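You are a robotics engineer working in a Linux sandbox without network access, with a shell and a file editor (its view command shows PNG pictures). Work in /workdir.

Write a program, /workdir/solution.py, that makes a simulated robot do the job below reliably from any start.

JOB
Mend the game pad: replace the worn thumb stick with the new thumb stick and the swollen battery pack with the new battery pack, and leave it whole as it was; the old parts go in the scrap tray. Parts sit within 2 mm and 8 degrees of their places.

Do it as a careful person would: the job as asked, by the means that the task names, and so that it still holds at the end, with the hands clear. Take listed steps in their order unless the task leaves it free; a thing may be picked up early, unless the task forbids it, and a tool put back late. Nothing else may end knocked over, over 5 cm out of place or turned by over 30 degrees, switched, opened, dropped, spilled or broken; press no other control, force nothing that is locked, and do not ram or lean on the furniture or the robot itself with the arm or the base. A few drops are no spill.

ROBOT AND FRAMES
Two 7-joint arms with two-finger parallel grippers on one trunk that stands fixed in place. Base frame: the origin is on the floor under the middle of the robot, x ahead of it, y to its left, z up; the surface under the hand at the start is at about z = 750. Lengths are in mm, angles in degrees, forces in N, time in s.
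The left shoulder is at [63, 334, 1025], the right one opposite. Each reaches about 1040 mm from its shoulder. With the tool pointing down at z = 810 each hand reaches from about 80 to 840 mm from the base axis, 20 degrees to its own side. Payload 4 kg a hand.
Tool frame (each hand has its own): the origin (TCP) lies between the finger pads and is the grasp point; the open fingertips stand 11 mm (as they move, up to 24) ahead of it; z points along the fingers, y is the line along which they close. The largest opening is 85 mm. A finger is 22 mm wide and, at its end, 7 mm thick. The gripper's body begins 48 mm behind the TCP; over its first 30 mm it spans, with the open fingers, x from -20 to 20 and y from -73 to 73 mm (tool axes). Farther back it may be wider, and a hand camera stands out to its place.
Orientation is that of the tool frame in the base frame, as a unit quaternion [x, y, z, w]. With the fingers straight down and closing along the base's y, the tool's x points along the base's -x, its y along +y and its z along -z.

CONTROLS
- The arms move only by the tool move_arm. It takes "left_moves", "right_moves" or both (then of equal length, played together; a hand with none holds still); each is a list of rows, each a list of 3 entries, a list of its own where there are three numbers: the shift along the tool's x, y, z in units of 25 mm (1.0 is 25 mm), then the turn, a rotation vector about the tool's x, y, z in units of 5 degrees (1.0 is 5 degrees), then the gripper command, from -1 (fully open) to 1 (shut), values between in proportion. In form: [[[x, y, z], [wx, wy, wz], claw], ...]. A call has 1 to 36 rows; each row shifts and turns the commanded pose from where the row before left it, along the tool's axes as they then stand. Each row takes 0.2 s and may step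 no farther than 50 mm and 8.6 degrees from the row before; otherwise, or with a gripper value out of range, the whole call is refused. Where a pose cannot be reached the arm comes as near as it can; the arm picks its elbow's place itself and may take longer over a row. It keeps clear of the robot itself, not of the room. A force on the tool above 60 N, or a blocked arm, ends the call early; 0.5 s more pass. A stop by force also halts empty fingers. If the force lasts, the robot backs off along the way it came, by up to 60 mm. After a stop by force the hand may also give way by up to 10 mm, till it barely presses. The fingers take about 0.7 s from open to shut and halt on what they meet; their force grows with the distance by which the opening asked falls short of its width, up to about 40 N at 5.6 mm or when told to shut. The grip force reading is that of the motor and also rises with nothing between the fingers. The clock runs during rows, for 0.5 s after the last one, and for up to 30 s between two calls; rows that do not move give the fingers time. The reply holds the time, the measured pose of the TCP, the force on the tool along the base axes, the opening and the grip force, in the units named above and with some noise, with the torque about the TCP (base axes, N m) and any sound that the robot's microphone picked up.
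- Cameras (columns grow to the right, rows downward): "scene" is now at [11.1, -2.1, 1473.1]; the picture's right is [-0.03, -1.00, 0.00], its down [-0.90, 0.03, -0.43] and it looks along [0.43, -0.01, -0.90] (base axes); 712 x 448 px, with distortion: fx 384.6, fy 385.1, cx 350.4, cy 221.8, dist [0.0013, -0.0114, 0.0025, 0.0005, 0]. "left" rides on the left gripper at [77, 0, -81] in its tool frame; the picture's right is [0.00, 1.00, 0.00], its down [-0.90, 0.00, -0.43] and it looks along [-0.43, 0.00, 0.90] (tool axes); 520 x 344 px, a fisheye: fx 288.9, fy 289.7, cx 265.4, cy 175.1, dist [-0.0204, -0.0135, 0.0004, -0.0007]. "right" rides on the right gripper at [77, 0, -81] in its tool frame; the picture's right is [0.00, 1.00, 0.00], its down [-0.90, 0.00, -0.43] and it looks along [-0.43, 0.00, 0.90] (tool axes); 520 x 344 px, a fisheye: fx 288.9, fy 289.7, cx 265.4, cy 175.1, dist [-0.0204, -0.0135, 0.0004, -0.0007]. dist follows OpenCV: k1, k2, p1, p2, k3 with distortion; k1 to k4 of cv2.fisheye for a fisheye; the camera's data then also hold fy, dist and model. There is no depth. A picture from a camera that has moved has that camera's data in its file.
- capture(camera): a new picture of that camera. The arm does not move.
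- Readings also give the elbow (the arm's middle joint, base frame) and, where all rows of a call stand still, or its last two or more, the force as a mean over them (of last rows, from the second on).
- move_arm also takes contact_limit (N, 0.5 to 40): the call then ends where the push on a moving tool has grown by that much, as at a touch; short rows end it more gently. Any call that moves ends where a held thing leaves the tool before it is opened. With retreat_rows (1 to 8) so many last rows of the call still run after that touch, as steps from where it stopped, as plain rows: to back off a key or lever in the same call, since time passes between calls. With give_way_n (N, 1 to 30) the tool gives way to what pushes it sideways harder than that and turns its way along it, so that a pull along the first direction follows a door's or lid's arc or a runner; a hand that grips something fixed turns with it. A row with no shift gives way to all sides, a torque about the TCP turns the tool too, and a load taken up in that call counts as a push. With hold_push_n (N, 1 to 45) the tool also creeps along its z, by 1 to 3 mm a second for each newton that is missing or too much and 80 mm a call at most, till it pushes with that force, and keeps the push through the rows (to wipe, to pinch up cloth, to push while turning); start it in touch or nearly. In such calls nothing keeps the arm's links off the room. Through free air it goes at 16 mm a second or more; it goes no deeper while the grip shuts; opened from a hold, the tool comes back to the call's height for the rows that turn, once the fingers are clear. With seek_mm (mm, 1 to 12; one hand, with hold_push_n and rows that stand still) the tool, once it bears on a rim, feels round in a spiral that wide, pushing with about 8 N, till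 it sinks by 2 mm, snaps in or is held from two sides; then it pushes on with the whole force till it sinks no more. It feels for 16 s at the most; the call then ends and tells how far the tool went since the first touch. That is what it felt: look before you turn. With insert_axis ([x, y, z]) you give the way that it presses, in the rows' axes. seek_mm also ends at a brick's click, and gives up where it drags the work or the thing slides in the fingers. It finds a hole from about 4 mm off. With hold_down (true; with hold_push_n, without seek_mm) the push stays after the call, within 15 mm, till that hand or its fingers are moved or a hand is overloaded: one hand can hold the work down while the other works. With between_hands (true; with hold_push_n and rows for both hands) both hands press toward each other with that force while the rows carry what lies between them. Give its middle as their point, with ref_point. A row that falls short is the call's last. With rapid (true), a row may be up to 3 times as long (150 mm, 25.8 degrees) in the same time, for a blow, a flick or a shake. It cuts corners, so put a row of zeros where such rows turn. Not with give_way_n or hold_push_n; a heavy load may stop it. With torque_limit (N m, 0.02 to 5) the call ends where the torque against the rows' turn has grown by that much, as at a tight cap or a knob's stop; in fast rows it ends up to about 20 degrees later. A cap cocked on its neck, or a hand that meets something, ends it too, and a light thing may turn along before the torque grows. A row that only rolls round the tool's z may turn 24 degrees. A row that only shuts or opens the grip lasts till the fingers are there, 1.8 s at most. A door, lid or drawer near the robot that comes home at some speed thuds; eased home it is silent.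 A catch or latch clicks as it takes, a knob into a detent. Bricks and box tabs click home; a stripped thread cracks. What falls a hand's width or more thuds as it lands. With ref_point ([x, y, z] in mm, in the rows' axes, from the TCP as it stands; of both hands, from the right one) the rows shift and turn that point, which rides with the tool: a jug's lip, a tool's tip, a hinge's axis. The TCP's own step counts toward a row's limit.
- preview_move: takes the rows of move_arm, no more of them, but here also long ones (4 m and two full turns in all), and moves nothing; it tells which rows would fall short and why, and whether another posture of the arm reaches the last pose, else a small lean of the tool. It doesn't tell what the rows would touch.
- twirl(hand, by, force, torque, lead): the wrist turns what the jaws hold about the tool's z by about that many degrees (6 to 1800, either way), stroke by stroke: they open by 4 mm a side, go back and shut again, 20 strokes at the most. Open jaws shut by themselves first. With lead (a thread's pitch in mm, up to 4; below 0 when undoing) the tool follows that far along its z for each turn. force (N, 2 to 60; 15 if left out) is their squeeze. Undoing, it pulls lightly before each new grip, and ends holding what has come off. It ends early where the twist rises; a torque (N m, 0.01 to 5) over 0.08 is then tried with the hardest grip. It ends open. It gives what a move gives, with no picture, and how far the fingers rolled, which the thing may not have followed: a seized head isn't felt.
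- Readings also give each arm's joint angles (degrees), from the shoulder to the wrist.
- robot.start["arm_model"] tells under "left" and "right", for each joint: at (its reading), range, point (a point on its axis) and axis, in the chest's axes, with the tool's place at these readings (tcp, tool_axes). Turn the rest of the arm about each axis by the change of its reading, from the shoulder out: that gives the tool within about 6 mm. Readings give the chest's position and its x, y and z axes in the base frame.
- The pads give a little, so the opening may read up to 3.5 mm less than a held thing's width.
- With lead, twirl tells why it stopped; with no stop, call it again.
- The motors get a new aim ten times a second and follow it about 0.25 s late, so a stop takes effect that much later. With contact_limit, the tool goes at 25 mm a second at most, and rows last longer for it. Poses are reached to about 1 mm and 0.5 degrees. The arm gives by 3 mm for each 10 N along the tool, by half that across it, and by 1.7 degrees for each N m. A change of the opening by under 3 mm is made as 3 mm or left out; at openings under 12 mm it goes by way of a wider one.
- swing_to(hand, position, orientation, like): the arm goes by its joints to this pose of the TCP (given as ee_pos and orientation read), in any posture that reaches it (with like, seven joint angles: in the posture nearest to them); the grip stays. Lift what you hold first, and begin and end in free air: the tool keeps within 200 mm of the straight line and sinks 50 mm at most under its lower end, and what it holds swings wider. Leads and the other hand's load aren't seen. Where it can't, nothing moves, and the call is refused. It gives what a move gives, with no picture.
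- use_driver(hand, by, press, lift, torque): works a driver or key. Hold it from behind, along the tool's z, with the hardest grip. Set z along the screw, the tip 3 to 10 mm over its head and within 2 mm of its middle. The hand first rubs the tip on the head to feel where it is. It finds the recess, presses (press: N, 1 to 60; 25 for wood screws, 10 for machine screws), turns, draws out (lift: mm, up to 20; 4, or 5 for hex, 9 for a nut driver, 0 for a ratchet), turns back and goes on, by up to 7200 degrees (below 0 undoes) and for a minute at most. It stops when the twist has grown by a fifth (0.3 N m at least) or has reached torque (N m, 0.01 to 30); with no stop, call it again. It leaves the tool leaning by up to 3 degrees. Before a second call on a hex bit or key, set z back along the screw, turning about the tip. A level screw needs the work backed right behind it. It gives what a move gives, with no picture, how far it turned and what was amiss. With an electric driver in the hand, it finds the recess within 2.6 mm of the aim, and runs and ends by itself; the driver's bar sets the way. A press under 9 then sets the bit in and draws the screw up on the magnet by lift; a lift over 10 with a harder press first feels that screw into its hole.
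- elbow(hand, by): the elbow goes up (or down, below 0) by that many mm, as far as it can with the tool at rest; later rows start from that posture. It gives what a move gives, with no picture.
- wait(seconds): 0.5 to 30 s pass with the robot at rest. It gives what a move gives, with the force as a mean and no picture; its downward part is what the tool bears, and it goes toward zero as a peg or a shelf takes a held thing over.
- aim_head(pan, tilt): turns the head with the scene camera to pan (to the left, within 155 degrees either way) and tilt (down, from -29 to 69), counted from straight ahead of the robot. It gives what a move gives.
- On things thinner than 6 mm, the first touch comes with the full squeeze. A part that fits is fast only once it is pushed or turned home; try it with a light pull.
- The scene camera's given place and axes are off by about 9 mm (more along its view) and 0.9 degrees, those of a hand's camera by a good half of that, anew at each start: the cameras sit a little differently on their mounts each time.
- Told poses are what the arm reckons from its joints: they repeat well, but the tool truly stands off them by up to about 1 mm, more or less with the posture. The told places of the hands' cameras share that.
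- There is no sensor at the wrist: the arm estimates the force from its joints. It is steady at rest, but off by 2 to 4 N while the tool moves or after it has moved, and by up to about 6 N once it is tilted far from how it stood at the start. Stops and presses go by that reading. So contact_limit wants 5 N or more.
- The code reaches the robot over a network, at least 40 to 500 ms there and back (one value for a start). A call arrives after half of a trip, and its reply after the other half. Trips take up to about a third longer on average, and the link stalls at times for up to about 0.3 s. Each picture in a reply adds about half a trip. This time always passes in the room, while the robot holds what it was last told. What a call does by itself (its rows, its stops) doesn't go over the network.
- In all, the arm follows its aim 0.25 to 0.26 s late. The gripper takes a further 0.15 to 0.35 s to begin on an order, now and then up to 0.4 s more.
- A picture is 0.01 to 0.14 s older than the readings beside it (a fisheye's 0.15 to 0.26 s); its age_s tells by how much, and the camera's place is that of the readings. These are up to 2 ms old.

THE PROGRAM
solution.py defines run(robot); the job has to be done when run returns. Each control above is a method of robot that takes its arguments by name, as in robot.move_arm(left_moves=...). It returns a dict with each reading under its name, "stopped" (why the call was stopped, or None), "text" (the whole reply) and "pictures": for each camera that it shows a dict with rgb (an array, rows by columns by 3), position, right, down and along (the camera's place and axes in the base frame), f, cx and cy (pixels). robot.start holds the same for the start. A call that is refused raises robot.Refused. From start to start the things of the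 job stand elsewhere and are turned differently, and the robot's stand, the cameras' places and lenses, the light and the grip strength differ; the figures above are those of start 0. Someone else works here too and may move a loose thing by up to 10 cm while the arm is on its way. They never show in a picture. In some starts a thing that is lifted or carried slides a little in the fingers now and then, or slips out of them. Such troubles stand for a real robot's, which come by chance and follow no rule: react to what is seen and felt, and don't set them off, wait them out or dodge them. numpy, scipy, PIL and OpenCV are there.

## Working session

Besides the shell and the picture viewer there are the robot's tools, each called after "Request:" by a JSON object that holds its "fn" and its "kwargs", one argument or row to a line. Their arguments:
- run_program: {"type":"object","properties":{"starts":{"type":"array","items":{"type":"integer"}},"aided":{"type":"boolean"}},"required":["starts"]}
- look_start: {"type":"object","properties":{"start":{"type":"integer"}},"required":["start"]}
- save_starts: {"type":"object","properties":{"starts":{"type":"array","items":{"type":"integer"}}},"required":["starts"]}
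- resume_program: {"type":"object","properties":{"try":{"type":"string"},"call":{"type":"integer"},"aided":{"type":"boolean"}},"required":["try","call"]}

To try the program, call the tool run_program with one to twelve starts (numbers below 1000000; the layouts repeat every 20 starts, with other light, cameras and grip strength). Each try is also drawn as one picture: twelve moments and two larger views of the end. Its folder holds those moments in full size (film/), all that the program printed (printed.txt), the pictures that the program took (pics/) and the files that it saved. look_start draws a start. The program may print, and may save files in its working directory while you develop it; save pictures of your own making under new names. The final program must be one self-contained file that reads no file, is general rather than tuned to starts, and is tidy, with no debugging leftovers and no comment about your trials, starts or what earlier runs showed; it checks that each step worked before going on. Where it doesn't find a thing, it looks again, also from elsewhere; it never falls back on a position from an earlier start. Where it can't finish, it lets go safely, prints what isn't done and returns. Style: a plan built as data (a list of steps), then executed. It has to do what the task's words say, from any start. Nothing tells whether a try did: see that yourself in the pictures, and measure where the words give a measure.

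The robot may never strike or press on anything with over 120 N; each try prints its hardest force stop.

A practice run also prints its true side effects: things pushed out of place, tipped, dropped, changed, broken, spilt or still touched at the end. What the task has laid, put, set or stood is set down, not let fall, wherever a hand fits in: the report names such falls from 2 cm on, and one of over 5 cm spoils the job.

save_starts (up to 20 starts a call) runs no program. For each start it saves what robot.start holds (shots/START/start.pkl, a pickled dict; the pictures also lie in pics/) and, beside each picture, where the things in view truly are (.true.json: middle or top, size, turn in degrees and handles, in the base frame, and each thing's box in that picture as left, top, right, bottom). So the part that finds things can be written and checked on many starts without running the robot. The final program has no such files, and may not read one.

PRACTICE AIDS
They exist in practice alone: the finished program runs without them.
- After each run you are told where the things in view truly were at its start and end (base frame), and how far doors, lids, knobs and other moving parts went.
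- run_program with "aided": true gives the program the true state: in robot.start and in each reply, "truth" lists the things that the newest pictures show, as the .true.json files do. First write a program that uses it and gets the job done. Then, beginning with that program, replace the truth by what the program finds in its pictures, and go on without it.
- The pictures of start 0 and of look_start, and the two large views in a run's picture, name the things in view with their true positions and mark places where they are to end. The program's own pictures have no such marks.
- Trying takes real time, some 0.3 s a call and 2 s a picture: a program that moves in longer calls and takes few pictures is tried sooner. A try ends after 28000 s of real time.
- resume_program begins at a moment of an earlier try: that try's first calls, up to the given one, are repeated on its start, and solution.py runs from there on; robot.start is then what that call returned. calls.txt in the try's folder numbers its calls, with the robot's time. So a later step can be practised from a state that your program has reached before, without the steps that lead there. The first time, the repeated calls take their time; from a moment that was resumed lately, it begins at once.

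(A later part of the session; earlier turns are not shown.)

```bash
cd /workdir; ls; ls dev; wc -l dev/p*.py
```

```text
__pycache__
dev
pics
runs
shots
solution.py
start0
build.sh
common.py
crop.py
e1.py
ed.py
harness.py
kin.py
lg.sh
lib0.py
m.png
mock.py
mockall.sh
mont.py
mount0.pkl
old
p0_head.py
p1_geometry.py
p2_vision.py
p3_things.py
p4_hands.py
p5_job.py
slides.py
t0.py
t1.py
t10.py
t11.py
t2.py
t3.py
t4.py
t5.py
t6.py
t7.py
t8.py
t9.py
tab.py
x.sh
   16 dev/p0_head.py
   79 dev/p1_geometry.py
  316 dev/p2_vision.py
  165 dev/p3_things.py
  261 dev/p4_hands.py
  618 dev/p5_job.py
 1455 total
```

```bash
cd /workdir; cat dev/p0_head.py dev/p1_geometry.py dev/p2_vision.py
```

```text
"""Mend the game pad: a new thumb stick and a new battery pack, the old ones to the scrap tray.

The right hand holds the body down by its ledge while the left pulls the face shell, the
battery clamp and the worn stick out of their push fits. The parts then go in from the
inside out. Things are found by fitting their outlines to the hand cameras' pictures.
"""
from contextlib import suppress
from dataclasses import dataclass
from functools import cached_property
from itertools import product

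import cv2
import numpy as np
from numpy.linalg import inv, norm
from scipy.spatial.transform import Rotation

# ---------------------------------------------------------------- geometry


def wrap(angle, period=360.0):
    return (angle + period / 2) % period - period / 2


def frame(position=(0, 0, 0), turn=(0, 0, 0)):
    """A 4x4 pose from a position and a rotation vector in degrees."""
    pose = np.eye(4)
    pose[:3, :3] = cv2.Rodrigues(np.radians(np.asarray(turn, float)))[0]
    pose[:3, 3] = position
    return pose


def level(x=0.0, y=0.0, z=0.0, yaw=0.0):
    return frame((x, y, z), (0, 0, yaw))


def apply(pose, points):
    return np.asarray(points, float) @ pose[:3, :3].T + pose[:3, 3]


def turn_of(pose):
    return Rotation.from_matrix(pose[:3, :3]).as_rotvec(degrees=True)


def yaw_of(pose):
    return float(np.degrees(np.arctan2(-pose[0, 1], pose[1, 1])))


def tilt_of(pose):
    return float(np.degrees(np.arccos(np.clip(pose[2, 2], -1, 1))))


def tip_of(pose):
    return 90 * round(tilt_of(pose) / 90)


def raised(pose, height):
    return level(z=height) @ pose


def flat(pose, height):
    return level(*pose[:2, 3], height, yaw_of(pose))


def no_lower(pose, height):
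    return raised(pose, max(0.0, height - pose[2, 3]))


def angle_between(a, b):
    return float(norm(turn_of(inv(a) @ b)))


def distance(a, b):
    """The level distance between two poses."""
    return float(norm(a[:2, 3] - b[:2, 3]))


def block(length, width, bottom, top, corner=0.0, bevel=0.0, x=0.0, y=0.0):
    """The points of a convex block with round corners and a round top edge."""
    layers = [(0.0, bottom)] + [
        (bevel * (1 - np.cos(a)), top - bevel * (1 - np.sin(a)))
        for a in np.linspace(0, np.pi / 2, 4 if bevel else 1)]
    points = []
    for inset, z in layers:
        inner = max(corner, inset)
        for quarter, (sx, sy) in enumerate([(1, 1), (-1, 1), (-1, -1), (1, -1)]):
            for a in (quarter + np.linspace(0, 1, 7 if corner else 1)) * np.pi / 2:
                points.append([x + sx * (length / 2 - inner) + (inner - inset) * np.cos(a),
                               y + sy * (width / 2 - inner) + (inner - inset) * np.sin(a), z])
    return np.unique(np.round(points, 4), axis=0)


def disc(diameter, bottom, top, **shape):
    return block(diameter, diameter, bottom, top, corner=diameter / 2, **shape)


# ---------------------------------------------------------------- seeing

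HUES = {"teal": (171, 17), "green": (142, 20), "blue": (216, 22), "red": (0, 20), "gold": (48, 26)}
CAMERA = frame((76.9, 0, -81.6), (0, -25.5, 0)) @ level(yaw=90)    # a hand's camera, in its tool frame

# How far a fit may shift a model along its axes and turn it about them.
LYING = (10, 10, 0, 0, 0, 15)
NEARLY_LYING = (10, 10, 8, 2, 2, 15)
ANYHOW = (10, 10, 8, 12, 12, 15)


def tip_reach(opening):
    """How far the fingertips stand ahead of the TCP at this opening."""
    return float(np.sqrt(57.15 ** 2 - (opening / 2 - 5) ** 2) - 32.7)


def finger_solids(opening):
    tip, gap = tip_reach(opening), opening / 2
    cuts = [(11.5, gap, gap + 8, tip), (11.5, gap, gap + 16, tip - 37),
            (15, gap, gap + 30, tip - 37), (21, 5, 78, -60)]
    return [np.array([[sx * x, side * y, z] for x, near, far, z in pair
                      for sx in (-1, 1) for y in (near, far)])
            for side in (-1, 1) for pair in (cuts[:2], cuts[2:])]


def sample(image, pixels):
    pixels = np.clip(pixels, -9, 9999).astype(np.float32)
    return cv2.remap(image, pixels[..., 0], pixels[..., 1], cv2.INTER_LINEAR,
                     borderMode=cv2.BORDER_REPLICATE)


def hull_of(points):
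    """The outline of a convex solid given in camera axes: its corners' numbers and rays."""
    rays = points[:, :2] / np.maximum(points[:, 2:], 1.0)
    order = cv2.convexHull(rays.astype(np.float32) * 1000, returnPoints=False).ravel()
    return order, rays[order]


def within(hull, points, margin=0.008):
    rays = points[:, :2] / np.maximum(points[:, 2:], 1.0)
    sides = np.roll(hull, -1, axis=0) - hull
    outward = np.c_[sides[:, 1], -sides[:, 0]] / (norm(sides, axis=1, keepdims=True) + 1e-12)
    return (rays @ outward.T - (hull * outward).sum(1)).max(1) < margin


class View:
    """A picture with its camera, white-balanced on the bench top; a hand's has the jaws' opening."""

    def __init__(self, picture, mount, opening=None):
        self.picture, self.opening = picture, opening
        self.told = frame(picture["position"])
        self.told[:3, :3] = np.array([picture[k] for k in ("right", "down", "along")]).T
        self.pose = self.told if mount is None else self.told @ mount
        self.freedom = NEARLY_LYING if mount is None else LYING
        self.tool = None if opening is None else self.told @ inv(CAMERA)
        rgb = np.asarray(picture["rgb"], np.float32)
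        some = rgb[::4, ::4].reshape(-1, 3)
        pale = some[some.min(1) >= np.percentile(some.min(1), 60)]
        tinted = pale[pale.max(1) <= max(250, np.percentile(pale.max(1), 10))]
        self.rgb = rgb / (np.median(tinted, axis=0) + 1)
        self.maps = {}

    def colour(self, name):
        """How well each pixel fits the named colour, from 0 to about 1."""
        if name not in self.maps:
            smooth = cv2.GaussianBlur(self.rgb, (0, 0), 0.7)
            high, low = smooth.max(2), smooth.min(2)
            vivid = np.clip(((high - low) / (high + 0.1) - 0.08) / 0.32, 0, 1)
            if name in HUES:
                middle, spread = HUES[name]
                hue = cv2.cvtColor(smooth, cv2.COLOR_RGB2HSV)[..., 0]
                fit = vivid * np.exp(-(wrap(hue - middle) / spread) ** 4)
            elif name == "relief":
                fit = np.tanh(8 * cv2.morphologyEx(smooth.mean(2), cv2.MORPH_GRADIENT, np.ones((3, 3)))) ** 2
            else:
                fit = {"dark": 1 - high, "black": np.clip(1.3 - 3 * high, 0, 1), "dim": 1.2 - low,
                       "light": low, "vivid": vivid}[name]
            self.maps[name] = fit.astype(np.float32)
        return self.maps[name]

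    def pixels(self, points):
        """Where points given in camera axes lie in the picture."""
        lens, k = self.picture, self.picture["dist"]
        x, y, z = np.moveaxis(points, -1, 0)
        if lens["model"] == "fisheye":
            radius = np.hypot(x, y) + 1e-9
            angle = np.minimum(np.arctan2(radius, z), 1.4)
            gain = angle * np.polyval([k[3], k[2], k[1], k[0], 1], angle ** 2) / radius
        else:
            z = np.maximum(z, 1.0)
            gain = np.polyval([k[4], k[1], k[0], 1], np.minimum((x * x + y * y) / z ** 2, 2)) / z
        return np.stack([lens["f"] * gain * x + lens["cx"], lens["fy"] * gain * y + lens["cy"]], -1)

    def shows(self, points, border=4):
        """Which points (camera axes) lie in the picture and clear of the camera's own fingers."""
        pixels = self.pixels(points)
        size = np.array(self.rgb.shape[1::-1])
        seen = ((pixels > border) & (pixels < size - 1 - border)).all(1)
        seen &= points[:, 2] > 0.52 * norm(points, axis=1)
        if self.tool is not None:
            for finger in finger_solids(self.opening):
                seen &= ~within(hull_of(apply(inv(self.pose) @ self.tool, finger))[1], points)
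        return seen

    def look_up(self, image, points):
        """The image's values at a grid of base-frame points, and which of them are in view."""
        local = apply(inv(self.pose), points)
        seen = self.shows(local.reshape(-1, 3), 1).reshape(points.shape[:-1])
        return sample(image, self.pixels(local)), seen


@dataclass
class Solid:
    """A convex piece of a model. It hides the outlines of pieces of its own or a lower layer."""
    points: np.ndarray
    colour: str = ""
    layer: int = 0
    facing: tuple = None


def outline(view, solids, local, spacing=2.5):
    """Points and tangents along the visible outline of each solid; local: model to camera."""
    eye = inv(local)[:3, 3]
    solids = [s for s in solids if s.facing is None
              or np.dot(s.facing, eye - s.points[0]) > 0.3 * norm(eye - s.points[0])]
    hulls = [hull_of(apply(local, s.points)) for s in solids]
    for solid, (order, _) in zip(solids, hulls):
        if not solid.colour:
            continue
        ring = solid.points[np.r_[order, order[0]]]
        run = np.r_[0, np.cumsum(norm(np.diff(view.pixels(apply(local, ring)), axis=0), axis=1))]
        at = np.arange(0.5, run[-1], max(spacing, run[-1] / 160))
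        points = np.stack([np.interp(at, run, axis) for axis in ring.T], 1)
        tangents = np.diff(ring, axis=0)[np.searchsorted(run, at) - 1]
        seen = view.shows(apply(local, points))
        for other, (_, hull) in zip(solids, hulls):
            if other is not solid and other.layer >= solid.layer:
                seen &= ~within(hull, apply(local, points), 0.008 * (other.layer > solid.layer))
        if seen.any():
            yield solid, points[seen], tangents[seen] / norm(tangents[seen], axis=1, keepdims=True)


def outline_pixels(view, local, points, tangents):
    """Where outline points lie in the picture, and their outward normals there."""
    pixels = view.pixels(apply(local, points))
    along = view.pixels(apply(local, points + 0.1 * tangents)) - pixels
    return pixels, np.c_[along[:, 1], -along[:, 0]] / (norm(along, axis=1, keepdims=True) + 1e-9)


def find_edges(view, solids, local, reach):
    """Seek the picture's edge within reach (pixels) across each outline point.

    Returns the model points, the edges' pixels and normals, and whether each edge is clear.
    """
    found = [(np.zeros((0, 3)), np.zeros((0, 2)), np.zeros((0, 2)), np.zeros(0, bool))]
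    wide, near = np.arange(-reach - 1, reach + 1.1, 0.5), np.arange(-2.5, 2.6, 0.5)
    for solid, points, tangents in outline(view, solids, local):
        pixels, normals = outline_pixels(view, local, points, tangents)
        each = np.arange(len(points))
        across = pixels[:, None] + wide[:, None] * normals[:, None]
        if solid.colour == "any":
            profile = sample(view.rgb, across)
            drop = np.tanh(3 * norm(profile[:, :-4] - profile[:, 4:], axis=2)) / 4
        else:
            profile = sample(view.colour(solid.colour), across)
            drop = profile[:, :-4] - profile[:, 4:]
        best = np.argmax(drop * (1 - 0.5 * (wide[2:-2] / reach) ** 2), axis=1)
        pixels = pixels + wide[best + 2, None] * normals
        rgb = sample(view.rgb, pixels[:, None] + near[:, None] * normals[:, None])
        shade = (rgb * (rgb[:, 2] - rgb[:, -3])[:, None]).sum(2)
        slope = shade[:, :-2] - shade[:, 2:]
        slope = np.maximum(slope - 0.5 * slope.max(1, keepdims=True), 0) + 1e-9
        pixels = pixels + (slope @ near[1:-1] / slope.sum(1))[:, None] * normals
        found.append((points, pixels, normals, drop[each, best] > 0.045))
    return [np.concatenate(column) for column in zip(*found)]


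def misses(view, edges, local):
    points, pixels, normals, _ = edges
    return ((view.pixels(apply(local, points)) - pixels) * normals).sum(1)


def solve(errors, clear, guess, spread, scale, rounds=3):
    """Robust Gauss-Newton; each unknown is expected within its spread of zero."""
    guess, spread = np.array(guess, float), np.asarray(spread, float)
    free = np.flatnonzero(spread)
    for _ in range(rounds):
        error = errors(guess)
        slopes = np.stack([(errors(guess + 0.01 * np.eye(len(guess))[i]) - error) / 0.01
                           for i in free], 1)
        weight = clear / (1 + (error / scale) ** 2) ** 2
        prior = 1 / spread[free] ** 2
        guess[free] -= np.linalg.solve(slopes.T * weight @ slopes + np.diag(prior),
                                       slopes.T @ (weight * error) + prior * guess[free])
    return guess


@dataclass
class Match:
    """A fitted model; score is the share of its outline that lies on an edge, edges are by view."""
    pose: np.ndarray
    score: float
    edges: list


def fit(views, solids, guess, spread=LYING, reaches=(10, 6, 3, 2)):
    """Fit a model's pose to some views; spread gives its freedom along and about its own axes."""
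    starts, change = [inv(view.pose) @ guess for view in views], np.zeros(6)

    def errors(values):
        moved = frame(values[:3], values[3:])
        return np.concatenate([misses(view, found, start @ moved)
                               for view, found, start in zip(views, edges, starts)])

    for reach in (*reaches, None):
        edges = [find_edges(view, solids, start @ frame(change[:3], change[3:]), reach or 3)
                 for view, start in zip(views, starts)]
        clear = np.concatenate([found[3] for found in edges])
        if reach:
            change = solve(errors, clear, change, spread, 0.6 * reach)
    hits = clear & (np.abs(errors(change)) < 1.2)
    return Match(guess @ frame(change[:3], change[3:]), hits.sum() / max(len(hits), 20 * len(views)), edges)


def best_shift(views, solids, pose, shifts):
    """Try a model at many shifts from a pose; returns the best one's edge strength and pose."""
    strength, count = np.zeros(len(shifts)), 0
    for view in views:
        local = inv(view.pose) @ pose
        moves = view.pixels(apply(inv(view.pose), pose[:3, 3] + shifts)) - view.pixels(local[:3, 3])
        for solid, points, tangents in outline(view, solids, local, 5):
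            pixels, normals = outline_pixels(view, local, points, tangents)
            image = view.colour("light" if solid.colour == "any" else solid.colour)
            drop = np.subtract(*[sample(image, pixels + way * normals + moves[:, None]) for way in (-2, 2)])
            strength += np.tanh(6 * (np.abs(drop) if solid.colour == "any" else drop)).sum(1)
            count += len(points)
    return strength.max() / max(count, 12 * len(views)), frame(shifts[strength.argmax()]) @ pose


def grid(pose, length, width, step):
    """Base-frame points over a rectangle in the pose's xy plane."""
    x, y = np.meshgrid(np.arange(-length / 2, length / 2 + 0.1, step),
                       np.arange(-width / 2, width / 2 + 0.1, step))
    return apply(pose, np.stack([x, y, 0 * x], -1))


def mean_over(view, image, pose, length, width):
    """The image's mean over the visible part of a rectangle in the pose's xy plane."""
    values, seen = view.look_up(image, grid(pose, length, width, 1.0))
    return values[seen].sum(0) / max(seen.sum(), 1)


def ground_grid(view, height):
    """A level grid over what the camera sees at about its own resolution, and its step."""
    above = view.pose[2, 3] - height
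    middle = view.pose[:3, 3] + 0.8 * above * view.pose[:3, 2]
    side = min(2.6 * above, 1100)
    return grid(level(*middle[:2], height), side, side, side / 440), side / 440


def blobs(view, colour, height, area):
    """Level poses of the patches of a colour that have about this area; x is their long way."""
    points, step = ground_grid(view, height)
    values, seen = view.look_up(view.colour(colour), points)
    mask = (seen & (values > (0.4 if colour in HUES else 0.55))).astype(np.uint8)
    for contour in cv2.findContours(mask, cv2.RETR_LIST, cv2.CHAIN_APPROX_SIMPLE)[0]:
        middle, sides, angle = cv2.minAreaRect(contour)
        if 0.35 * area < (sides[0] + 1) * (sides[1] + 1) * step ** 2 < 3 * area:
            x, y = points[0, 0, :2] + step * np.array(middle)
            yield level(x, y, height, angle + 90 * (sides[1] > sides[0]))


def rectangles(view, height, length, width, count=6):
    """Level poses at which a rectangle of this size has an edge along each of its sides."""
    points, step = ground_grid(view, height)
    rgb, seen = view.look_up(view.rgb, points)
    size = len(rgb)
    best, best_yaw = np.zeros(seen.shape, np.float32), np.zeros(seen.shape)
    for yaw in range(0, 180, 10):
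        turn = cv2.getRotationMatrix2D((size / 2, size / 2), yaw, 1)
        image = cv2.GaussianBlur(cv2.warpAffine(rgb, turn, (size, size)), (0, 0), 0.8)
        sides = []
        for axis, across, along in ((1, length, width), (0, width, length)):
            edge = np.tanh(8 * norm(np.roll(image, 1, axis) - np.roll(image, -1, axis), axis=2))
            box = (1, int(along / step) | 1) if axis else (int(along / step) | 1, 1)
            sides += [np.roll(cv2.blur(edge, box), way * round(across / step / 2), axis)
                      for way in (-1, 1)]
        busy = np.tanh(8 * norm(cv2.morphologyEx(image, cv2.MORPH_GRADIENT, np.ones((3, 3))), axis=2))
        inside = cv2.blur(busy, (int(0.5 * length / step) | 1, int(0.5 * width / step) | 1))
        score = np.mean(sides, 0) + np.min(sides, 0) - inside
        score = seen * cv2.warpAffine(score, turn, (size, size), flags=cv2.WARP_INVERSE_MAP)
        best_yaw[score > best] = yaw
        best = np.maximum(best, score)
    for _ in range(count):
        row, column = np.unravel_index(best.argmax(), best.shape)
        yield level(*points[row, column], best_yaw[row, column])
        cv2.circle(best, (int(column), int(row)), int(10 / step), 0, -1)


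def peaks(values, size, count):
    """The cells where a patch of this size stands out most, as (contrast, row, column)."""
    contrast = cv2.GaussianBlur(values, (0, 0), 0.3 * size) - cv2.GaussianBlur(values, (0, 0), 0.9 * size)
    for _ in range(count):
        row, column = np.unravel_index(contrast.argmax(), contrast.shape)
        yield contrast[row, column], row, column
        cv2.circle(contrast, (int(column), int(row)), int(size), -1, -1)


def bare_bench(view, points):
    """Which of a grid's points show plain, pale bench top."""
    rgb, seen = view.look_up(cv2.GaussianBlur(view.rgb, (0, 0), 1.0), points)
    high, low = rgb.max(2), rgb.min(2)
    relief = cv2.morphologyEx(rgb.mean(2), cv2.MORPH_GRADIENT, np.ones((3, 3)))
    return seen & (low > 0.55) & (high - low < 0.14 * high) & (relief < 0.07)
```

```bash
cd /workdir; cat dev/p3_things.py dev/p4_hands.py
```

```text
# ---------------------------------------------------------------- the things

BENCH_HEIGHT = 750.0    # nominal; measured when a hand's camera is calibrated
BOARD = 13.0            # height of the circuit board and of the ledges over the body's foot
LEDGE_X = 80.0          # where the holding fingertip bears on the body
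TRAY_FLOOR = 4.0
TIP_HEIGHT = 4.0        # fingertips over a gripped part's foot, clear of the sockets' walls


@dataclass(eq=False)
class Thing:
    """A thing's frame has its origin in the middle of its foot; the fingers close along its y."""
    name: str
    size: tuple
    colour: str
    solids: list
    symmetry: float = 180.0     # the turn after which its outline is the same
    seat_x: float = 0.0         # its place along the body
    push: float = 0.0           # the force that drives it home; 0 if it lies loose
    face: tuple = ()            # (colour, least, most): what the middle of its top looks like
    cues: tuple = ("relief", "light")   # by what it stands out on the bench and on other things
    tips: tuple = (0,)          # the turns about its y after which it can come to rest
    underside: tuple = ()       # the solids that show only once it has tipped over

    @property
    def seat(self):
        return level(self.seat_x, 0, BOARD)

    @property
    def seat_symmetry(self):
        """Only the sticks may go in turned; the rest goes in the way round that it was."""
        return 90 if self.symmetry == 90 else 360

    @cached_property
    def corners(self):
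        return block(*self.size[:2], 0, self.size[2])

    def tipped(self, angle):
        """Its pose when tipped towards -x by this angle, resting over the origin."""
        turn = frame(turn=(0, -angle, 0))
        corners = apply(turn, self.corners)
        return level(-corners[:, 0].mean(), 0, -corners[:, 2].min()) @ turn

    def lying(self, pose):
        """The frame in the middle of whichever side it lies on."""
        return pose @ inv(self.tipped(tip_of(pose)))

    def model(self, tip):
        return [*self.solids, *self.underside] if tip else self.solids


def stick_solids(colour, cap, contacts):
    solids = [Solid(block(21.8, 21.8, 0, 10.4), colour), Solid(disc(6, 11, 21)),
              Solid(disc(cap, 20, 26.7, bevel=1), colour)]
    for side in (level(yaw=yaw) for yaw in range(0, 360, 90)):
        solids.append(Solid(apply(side, block(0, 10.3, 2.2, 9.2, x=11.1)), contacts, 1, side[:3, 0]))
    return solids


def socket_solids(x, length, width):
    return [Solid(wall, "dark", 1) for way in (-0.5, 0.5) for wall in (
        block(1.4, width + 1.4, BOARD, 15.3, x=x + way * length),
        block(length + 1.4, 1.4, BOARD, 15.3, x=x, y=way * width))]


BUTTONS = [(58, 0), (47, 11), (47, -11), (36, 0)]
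BODY = Thing("game pad body", (176, 58, 18), "green", [
    Solid(np.r_[block(176, 58, 6, BOARD, 20, 2.2), block(176, 58, -6, 0, 20, 2.7) * [1, 1, -1]], "dark"),
    Solid(block(132, 54, BOARD, 15.7), "dark"),
    *[Solid(disc(7.4, 13.2, 13.2, x=x, y=y), "gold", 1) for x, y in BUTTONS[:3]],
    *socket_solids(-41, 24.3, 24.3), *socket_solids(12, 46.3, 30.3)], symmetry=360)
SHELL = Thing("face shell", (136, 58, 17), "teal", [
    Solid(block(136, 58, 0, 15.5, 3.2, 1.9), "teal"),
    *[Solid(disc(8.8, 15.5, 17, bevel=0.8, x=x, y=y), "light", 1) for x, y in BUTTONS],
    *[Solid(block(10, 4, 15.4, 15.5, x=x, y=-13), "dark", 1) for x in (-8, 8)]],
    symmetry=360, push=30, cues=("teal", "teal"))
CLAMP = Thing("battery clamp", (14, 35.6, 11), "any", [Solid(block(13.8, 35.4, 10.5, 10.9), "any")],
              seat_x=12, push=30, face=(("light", 0.25, 2), ("vivid", 0, 0.25)), tips=(0, 90, 180),
              underside=[Solid(block(13.8, 1.4, 0, 10.9, y=y), "any") for y in (-17, 17)])
WORN_STICK = Thing("worn thumb stick", (22, 22, 27), "dim", stick_solids("any", 16, ""),
                   symmetry=90, seat_x=-41, push=30, face=(("light", 0.5, 2),), tips=(0, 90))
NEW_STICK = Thing("new thumb stick", (22, 22, 27), "dark", stick_solids("dark", 16, "light"),
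                  symmetry=90, seat_x=-41, push=30, face=(("dark", 0.45, 2), ("vivid", 0, 0.4)),
                  cues=("dark", "black"), tips=(0, 90, 180))
SWOLLEN_PACK = Thing("swollen battery pack", (44, 28, 9), "any",
                     [Solid(block(44, 28, 1, 9.2, 3, 2.5), "any")], seat_x=12,
                     face=(("light", 0.4, 2),))
NEW_PACK = Thing("new battery pack", (44, 28, 9), "blue",
                 [Solid(block(43.7, 27.8, 0, 9.1, 1, 0.8), "blue")], seat_x=12, cues=("blue", "blue"))
TRAY = Thing("scrap tray", (125, 100, 28), "red",
             [Solid(np.r_[block(125, 100, 25, 28, 10, 1.5), block(119, 94, 0, 0, 10)], "red")])


def placed(thing, pose, layer, outlined=True):
    """A thing's solids as part of a larger model."""
    return [Solid(apply(pose, s.points), s.colour if outlined else "", s.layer + layer,
                  None if s.facing is None else pose[:3, :3] @ s.facing) for s in thing.solids]


def pad_solids(seated):
    """The model of the pad with these parts in it."""
    if SHELL in seated:
        cap = Solid(disc(17, 30, 40, x=NEW_STICK.seat_x), layer=4)
        return BODY.solids[:1] + placed(SHELL, SHELL.seat, 2) + [cap]
    return BODY.solids + [s for part in seated for s in placed(part, part.seat, 2, False)]


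def read_label(view, pose):
    """The pack's pose, turned so that its label reads along x; the upper line is the longer."""
    ink = [sum(mean_over(view, view.colour("light"), pose @ level(x, y, 9), 7, 5) for x in (-13, 13))
           for y in (5.5, -5.5)]
    return pose if ink[0] >= ink[1] else pose @ level(yaw=180)


def looks_like(view, thing, pose):
    length, width, tall = thing.size
    return all(least <= mean_over(view, view.colour(colour), pose @ level(z=tall), length / 2, width / 2) <= most
               for colour, least, most in thing.face)


def sits_at(view, part, seat):
    """Whether a part shows in its seat. The black stick has no outline in its black socket."""
    if part is NEW_STICK:
        return looks_like(view, part, seat)
    match = fit([view], part.solids, seat, LYING, (6, 3, 2))
    return match.score > 0.55 and distance(match.pose, seat) < 1.6 and angle_between(match.pose, seat) < 4


def detect(view, thing, height, solids=None, colour=None, hints=()):
    """All fair matches of a thing that stands at this height in the view, the best first."""
    length, width, tall = thing.size
    colour = colour or thing.colour
    if colour == "any":
        guesses = rectangles(view, height + tall, length, width)
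    else:
        guesses = blobs(view, colour, height + tall / 2, min(length, 136) * width)
    turns = {90: (0, 30, 60), 180: (0,), 360: (0, 180)}[thing.symmetry]
    matches = []
    for guess in (*hints, *guesses):
        guess = flat(guess, height)
        scale = np.clip(150 / norm(guess[:3, 3] - view.pose[:3, 3]), 0.25, 1)
        reaches = [max(2, round(scale * reach)) for reach in (14, 10, 6, 3, 2)]
        matches.append(max((fit([view], solids or thing.solids, guess @ level(yaw=turn), view.freedom, reaches)
                            for turn in turns), key=lambda match: match.score))
    fair = [m for m in matches if m.score > 0.5 and looks_like(view, thing, m.pose)]
    return sorted(fair, key=lambda match: -match.score)


def match_anyhow(views, part, point, heights):
    """The matches of a part that lies near a point, on one of these heights, in any way."""
    shifts = np.concatenate([grid(level(z=height), 32, 32, 1.6).reshape(-1, 3) for height in heights])
    middle = level(z=part.size[2] / 2)
    slants = [(0, 0, 0)] + [(18, 0, 0), (-18, 0, 0), (0, 18, 0), (0, -18, 0)] * (len(heights) > 1)
    for tip in part.tips:
        solids, tipped = part.model(tip), part.tipped(tip)
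        yaws = np.arange(0, 360 if tip == 90 else part.symmetry, min(15, 800 / norm(part.size[:2])))
        guesses = [best_shift(views, solids, level(*point[:2], 0, yaw) @ tipped, shifts) for yaw in yaws]
        for _, guess in sorted(guesses, key=lambda guess: -guess[0])[:3]:
            for slant in slants:
                slanted = guess @ inv(tipped) @ middle @ frame(turn=slant) @ inv(middle) @ tipped
                match = fit(views, solids, slanted, ANYHOW, (8, 5, 3, 2))
                if tilt_of(match.pose @ inv(tipped)) < 40:
                    yield match


# ---------------------------------------------------------------- the arms

DOWN = frame(turn=(0, 180, 0))
UPPER_ARM, FOREARM, WRIST_TO_TCP = 420.8, 314.4, 309.5
WRIST_REACH = (253, 722)
TRAVEL_HEIGHT = 170     # of an empty hand's TCP over the bench
HOVER_HEIGHT = 115      # the same, for short ways between the things of the job
WIDE_OPEN = 85
TOUCH = 7               # N


class Trouble(Exception):
    """A step did not work out."""


class Moved(Trouble):
    def __init__(self, thing):
        super().__init__(f"the {thing.name} is not where it was")
        self.thing = thing


@dataclass
class Grip:
    """A way to take a part: across this width, turned about its upright, leaning away from the
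    camera's side, higher than usual and shifted to the camera's side."""
    width: float
    turn: float = 0.0
    lean: float = 0.0
    lift: float = 0.0
    shift: float = 0.0

    @property
    def tool(self):
        """The tool's pose in the part's frame."""
        return (level(z=TIP_HEIGHT + self.lift, yaw=self.turn) @ frame((-self.shift, 0, 0), (0, self.lean, 0))
                @ level(z=tip_reach(self.width)) @ DOWN)


class Link:
    """The robot, its latest readings and the sounds heard since they were last cleared."""

    def __init__(self, robot):
        self.robot, self.readings, self.sounds = robot, robot.start, ""

    def call(self, control, **arguments):
        try:
            reply = getattr(self.robot, control)(**arguments)
        except self.robot.Refused as refusal:
            raise Trouble(f"{control} was refused: {refusal}") from refusal
        self.readings = {**self.readings, **reply}
        self.sounds += "".join(line for line in reply["text"].splitlines() if line.startswith("heard"))
        return reply


class Hand:
    """One arm with its gripper and camera. aim follows the pose that the robot was told."""

    def __init__(self, link, side):
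        self.link, self.side = link, side
        self.sign = 1 if side == "left" else -1
        start = link.robot.start
        self.shoulder = np.add(start["chest position"], start["arm_model"][side]["point"][1])
        self.joint_ranges = np.array(start["arm_model"][side]["range"])
        self.offsets, self.offset_weights = np.zeros(6), np.diag([0.1] * 3 + [0.3] * 3)
        self.check_offsets(start["pictures"][side])
        self.aim, self.aim_checks, self.jaws = self.pose, 3, WIDE_OPEN
        self.mount, self.jaw_middle = None, 0.0
        self.load, self.grip, self.held = None, None, None

    def read(self, name):
        return np.array(self.link.readings[f"{self.side}_{name}"], float)

    @property
    def pose(self):
        turn = Rotation.from_quat(self.read("orientation")).as_rotvec(degrees=True)
        return frame(self.read("ee_pos") + self.offsets[:3], turn) @ frame(self.offsets[3:])

    @property
    def opening(self):
        return float(self.read("gripper_width"))

    def wrist(self, pose):
        return apply(pose, (0, 0, -WRIST_TO_TCP)) - self.shoulder

    def reaches(self, pose, margin=0):
        return WRIST_REACH[0] + margin < norm(self.wrist(pose)) < WRIST_REACH[1] - margin

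    def reaches_from_above(self, pose):
        return self.reaches(pose) and self.reaches(no_lower(pose, BENCH_HEIGHT + TRAVEL_HEIGHT))

    def twist(self, pose, least=-152):
        """The last joint's angle if the elbow is upright; with the elbow out it may pass 180."""
        x, y, _ = self.wrist(pose)
        return (self.sign * (np.degrees(np.arctan2(y, x)) - yaw_of(pose)) + 180 - least) % 360 + least

    def yaw_for(self, point, twist):
        """The tool's yaw that gives this twist over a point."""
        x, y, _ = point - self.shoulder
        return np.degrees(np.arctan2(y, x)) + 180 - self.sign * twist

    def turn_to(self, goal):
        """The turn about the upright to a goal's yaw, the way round that the last joint allows."""
        twist = self.twist(self.aim, self.read("joint angles")[6] - 150)
        turn = wrap(yaw_of(goal) - yaw_of(self.aim))
        ends_at = self.twist(goal, twist - self.sign * turn - 180)
        return turn if -165 < ends_at < max(165, twist + 8) else turn + 360 * self.sign * np.sign(ends_at)

    def joints(self, pose, swivel):
        """The joint angles for a pose with the elbow swung outward by so many degrees."""
        wrist = self.wrist(pose)
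        span = norm(wrist)
        line = wrist / span
        along = np.clip((UPPER_ARM ** 2 - FOREARM ** 2 + span ** 2) / (2 * span * UPPER_ARM), -1, 1)
        up = np.array([0, 0, 1.0]) - line[2] * line
        up = apply(frame(turn=-self.sign * swivel * line), up / norm(up))
        upper = along * line + np.sqrt(1 - along ** 2) * up
        angles, turned = [], Rotation.identity()
        for limb in (upper, wrist - UPPER_ARM * upper):
            x, y, z = turned.inv().apply(limb)
            angles += [np.arctan2(y, x), np.arctan2(np.hypot(x, y), z)]
            turned = turned * Rotation.from_euler("ZY", angles[-2:])
        angles += list((turned.inv() * Rotation.from_matrix(pose[:3, :3] * [-1, -1, 1])).as_euler("ZYZ"))
        if abs(angles[2]) > np.pi / 2 and swivel == 0:
            angles[:3] = angles[0] + np.pi, -angles[1], angles[2] + np.pi
        return wrap(np.degrees(angles)) * [-self.sign, 1, self.sign, 1, self.sign, 1, self.sign]

    def posture(self, pose):
        return self.joints(pose, 0 if self.twist(pose) < 140 else 10 + (self.twist(pose) - 140) / 3)

    def bends_to(self, pose):
        angles = self.posture(pose)
        return all(self.joint_ranges[:, 0] + 8 < angles) and all(angles < self.joint_ranges[:, 1] - 8)

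    def move(self, *path, step=30.0, settle=0, **options):
        """Go straight from pose to pose, step mm a row. Returns why it stopped, if it did."""
        rows, poses, claw = [], [self.aim], float(np.clip(1 - 2 * self.jaws / WIDE_OPEN, -1, 1))
        for goal in path:
            shift, turn = goal[:3, 3] - poses[-1][:3, 3], turn_of(inv(poses[-1]) @ goal)
            count = max(1, int(np.ceil(max(norm(shift) / step, norm(turn) / 8))))
            for _ in range(count):
                local = poses[-1][:3, :3].T @ shift / count
                rows.append([(local / 25).tolist(), (turn / count / 5).tolist(), claw])
                poses.append(poses[-1] @ frame(local, turn / count))
        rows += [[[0, 0, 0], [0, 0, 0], claw]] * settle
        for first in range(0, len(rows), 36):
            reply = self.link.call("move_arm", **{f"{self.side}_moves": rows[first:first + 36]}, **options)
            self.aim = poses[min(first + 36, len(poses) - 1)].copy()
            if reply["stopped"] or "hold_push_n" in options:
                self.aim[2, 3], self.aim_checks = self.pose[2, 3], 0
                if distance(self.aim, self.pose) > 1.5 or angle_between(self.aim, self.pose) > 1.5:
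                    self.aim = self.pose
                return reply["stopped"]
            if "out of reach" in reply["text"]:
                self.aim, self.aim_checks = self.pose, 0
                raise Trouble(f"the {self.side} arm fell short of its aim")
        if settle and path:
            self.check_aim()
        return None

    def check_aim(self):
        """At rest in free air the measured pose scatters about the one told; average it in."""
        self.aim_checks = min(self.aim_checks + 1, 4)
        error = inv(self.aim) @ self.pose
        share = 1 if norm(error[:3, 3]) > 2.5 else 1 / self.aim_checks
        self.aim = self.aim @ frame(share * error[:3, 3], share * turn_of(error))

    def check_offsets(self, picture):
        """The TCP's reading and the camera's differ by small constants in base and tool axes."""
        slopes = np.c_[np.eye(3), self.pose[:3, :3]]
        error = picture["position"] - (self.pose @ CAMERA)[:3, 3]
        self.offset_weights += slopes.T @ slopes
        self.offsets += np.linalg.solve(self.offset_weights, slopes.T @ error)

    def glide(self, *path, step=30.0):
        """A move that is not meant to touch anything."""
        stopped = self.move(*path, step=step, settle=2)
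        if self.load:
            self.check_load()
        if stopped:
            raise Trouble(f"the {self.side} hand was stopped: {stopped}")

    def lower(self, goal, beyond=0.0, slack=2.0, step=5.0):
        """Go gently to the first touch, or so far beyond the goal; returns the height over the goal.

        A touch more than slack over the goal is tried a second time.
        """
        for _ in range(2):
            self.move(raised(goal, -beyond), step=step, contact_limit=TOUCH)
            height = self.pose[2, 3] - goal[2, 3]
            if height < slack or (self.load and self.opening < 3):
                break
        return height

    def rise(self, height, step=30.0):
        """Go straight up to this height of the TCP, also out of a push."""
        for _ in range(3):
            if self.pose[2, 3] > height - 8:
                return
            self.move(raised(self.aim, height - self.pose[2, 3]), step=step, settle=2)

    def swing(self, goal):
        self.link.call("swing_to", hand=self.side, position=goal[:3, 3].tolist(),
                       orientation=Rotation.from_matrix(goal[:3, :3]).as_quat().tolist(),
                       like=self.posture(goal).tolist())
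        self.aim, self.aim_checks = self.pose, 0

    def travel(self, goal):
        """Take the empty hand to a pose in free air, over whatever lies between."""
        last_joint = self.read("joint angles")[6] + wrap(self.twist(goal) - self.twist(self.aim))
        if distance(self.aim, goal) > 280 or angle_between(self.aim, goal) > 40 or abs(last_joint) > 168:
            self.rise(BENCH_HEIGHT + TRAVEL_HEIGHT)
            with suppress(Trouble):
                self.swing(no_lower(goal, BENCH_HEIGHT + TRAVEL_HEIGHT))
        clear = BENCH_HEIGHT + HOVER_HEIGHT
        start, end = no_lower(self.aim, clear), no_lower(goal, clear)
        turn = self.turn_to(goal)
        halfway = [level(*(start + end)[:3, 3] / 2, yaw_of(start) + turn / 2) @ DOWN] if abs(turn) > 90 else []
        self.glide(start, *halfway, end, goal)

    def rest(self):
        place = level(self.shoulder[0] + 250, self.shoulder[1] + 170 * self.sign, BENCH_HEIGHT + 260,
                      -90 * self.sign) @ DOWN
        if distance(self.pose, place) > 20:
            self.travel(place)

    def set_jaws(self, opening):
        """Open or shut at rest; a width merely assigned to jaws is reached during the next move."""
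        self.jaws = opening
        self.move(settle=3)

    def press(self, force, **options):
        """Push down with this force; the arm gives outward under it, so aim a little inward."""
        x, y, _ = self.wrist(self.aim)
        way = np.array([-0.2 * x, -0.2 * y, -np.hypot(x, y)])
        self.move(settle=8, hold_push_n=force, insert_axis=(way / norm(way) @ self.aim[:3, :3]).tolist(), **options)

    def holds(self):
        return abs(self.opening - self.grip.width + 1) < 3

    def check_load(self):
        if not self.holds():
            raise Trouble(f"the {self.load.name} has slipped")

    def follow_load(self, view):
        """Note how far the load has slid down the fingers; tells whether it is still well held."""
        match = fit([view], self.load.solids, view.tool @ self.held, (0, 0.3, 5, 0, 0, 1), (8, 4, 2))
        slide = (inv(view.tool) @ match.pose)[2, 3] - self.held[2, 3]
        if match.score < 0.45 or abs(slide) > 3.5:
            return False
        self.held = raised(self.held, max(slide, 0))
        return True

    def look(self):
        picture = self.link.call("capture", camera=self.side)["pictures"][self.side]
        self.check_offsets(picture)
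        return View(picture, self.mount, self.opening)

    def viewpoint(self, point, yaw, away, tilt=0):
        """The tool pose whose camera looks at a point from so far away."""
        return (level(*point[:3], yaw) @ DOWN @ frame(turn=(0, tilt, 0))
                @ frame(-away * CAMERA[:3, 2] - CAMERA[:3, 3]))
```

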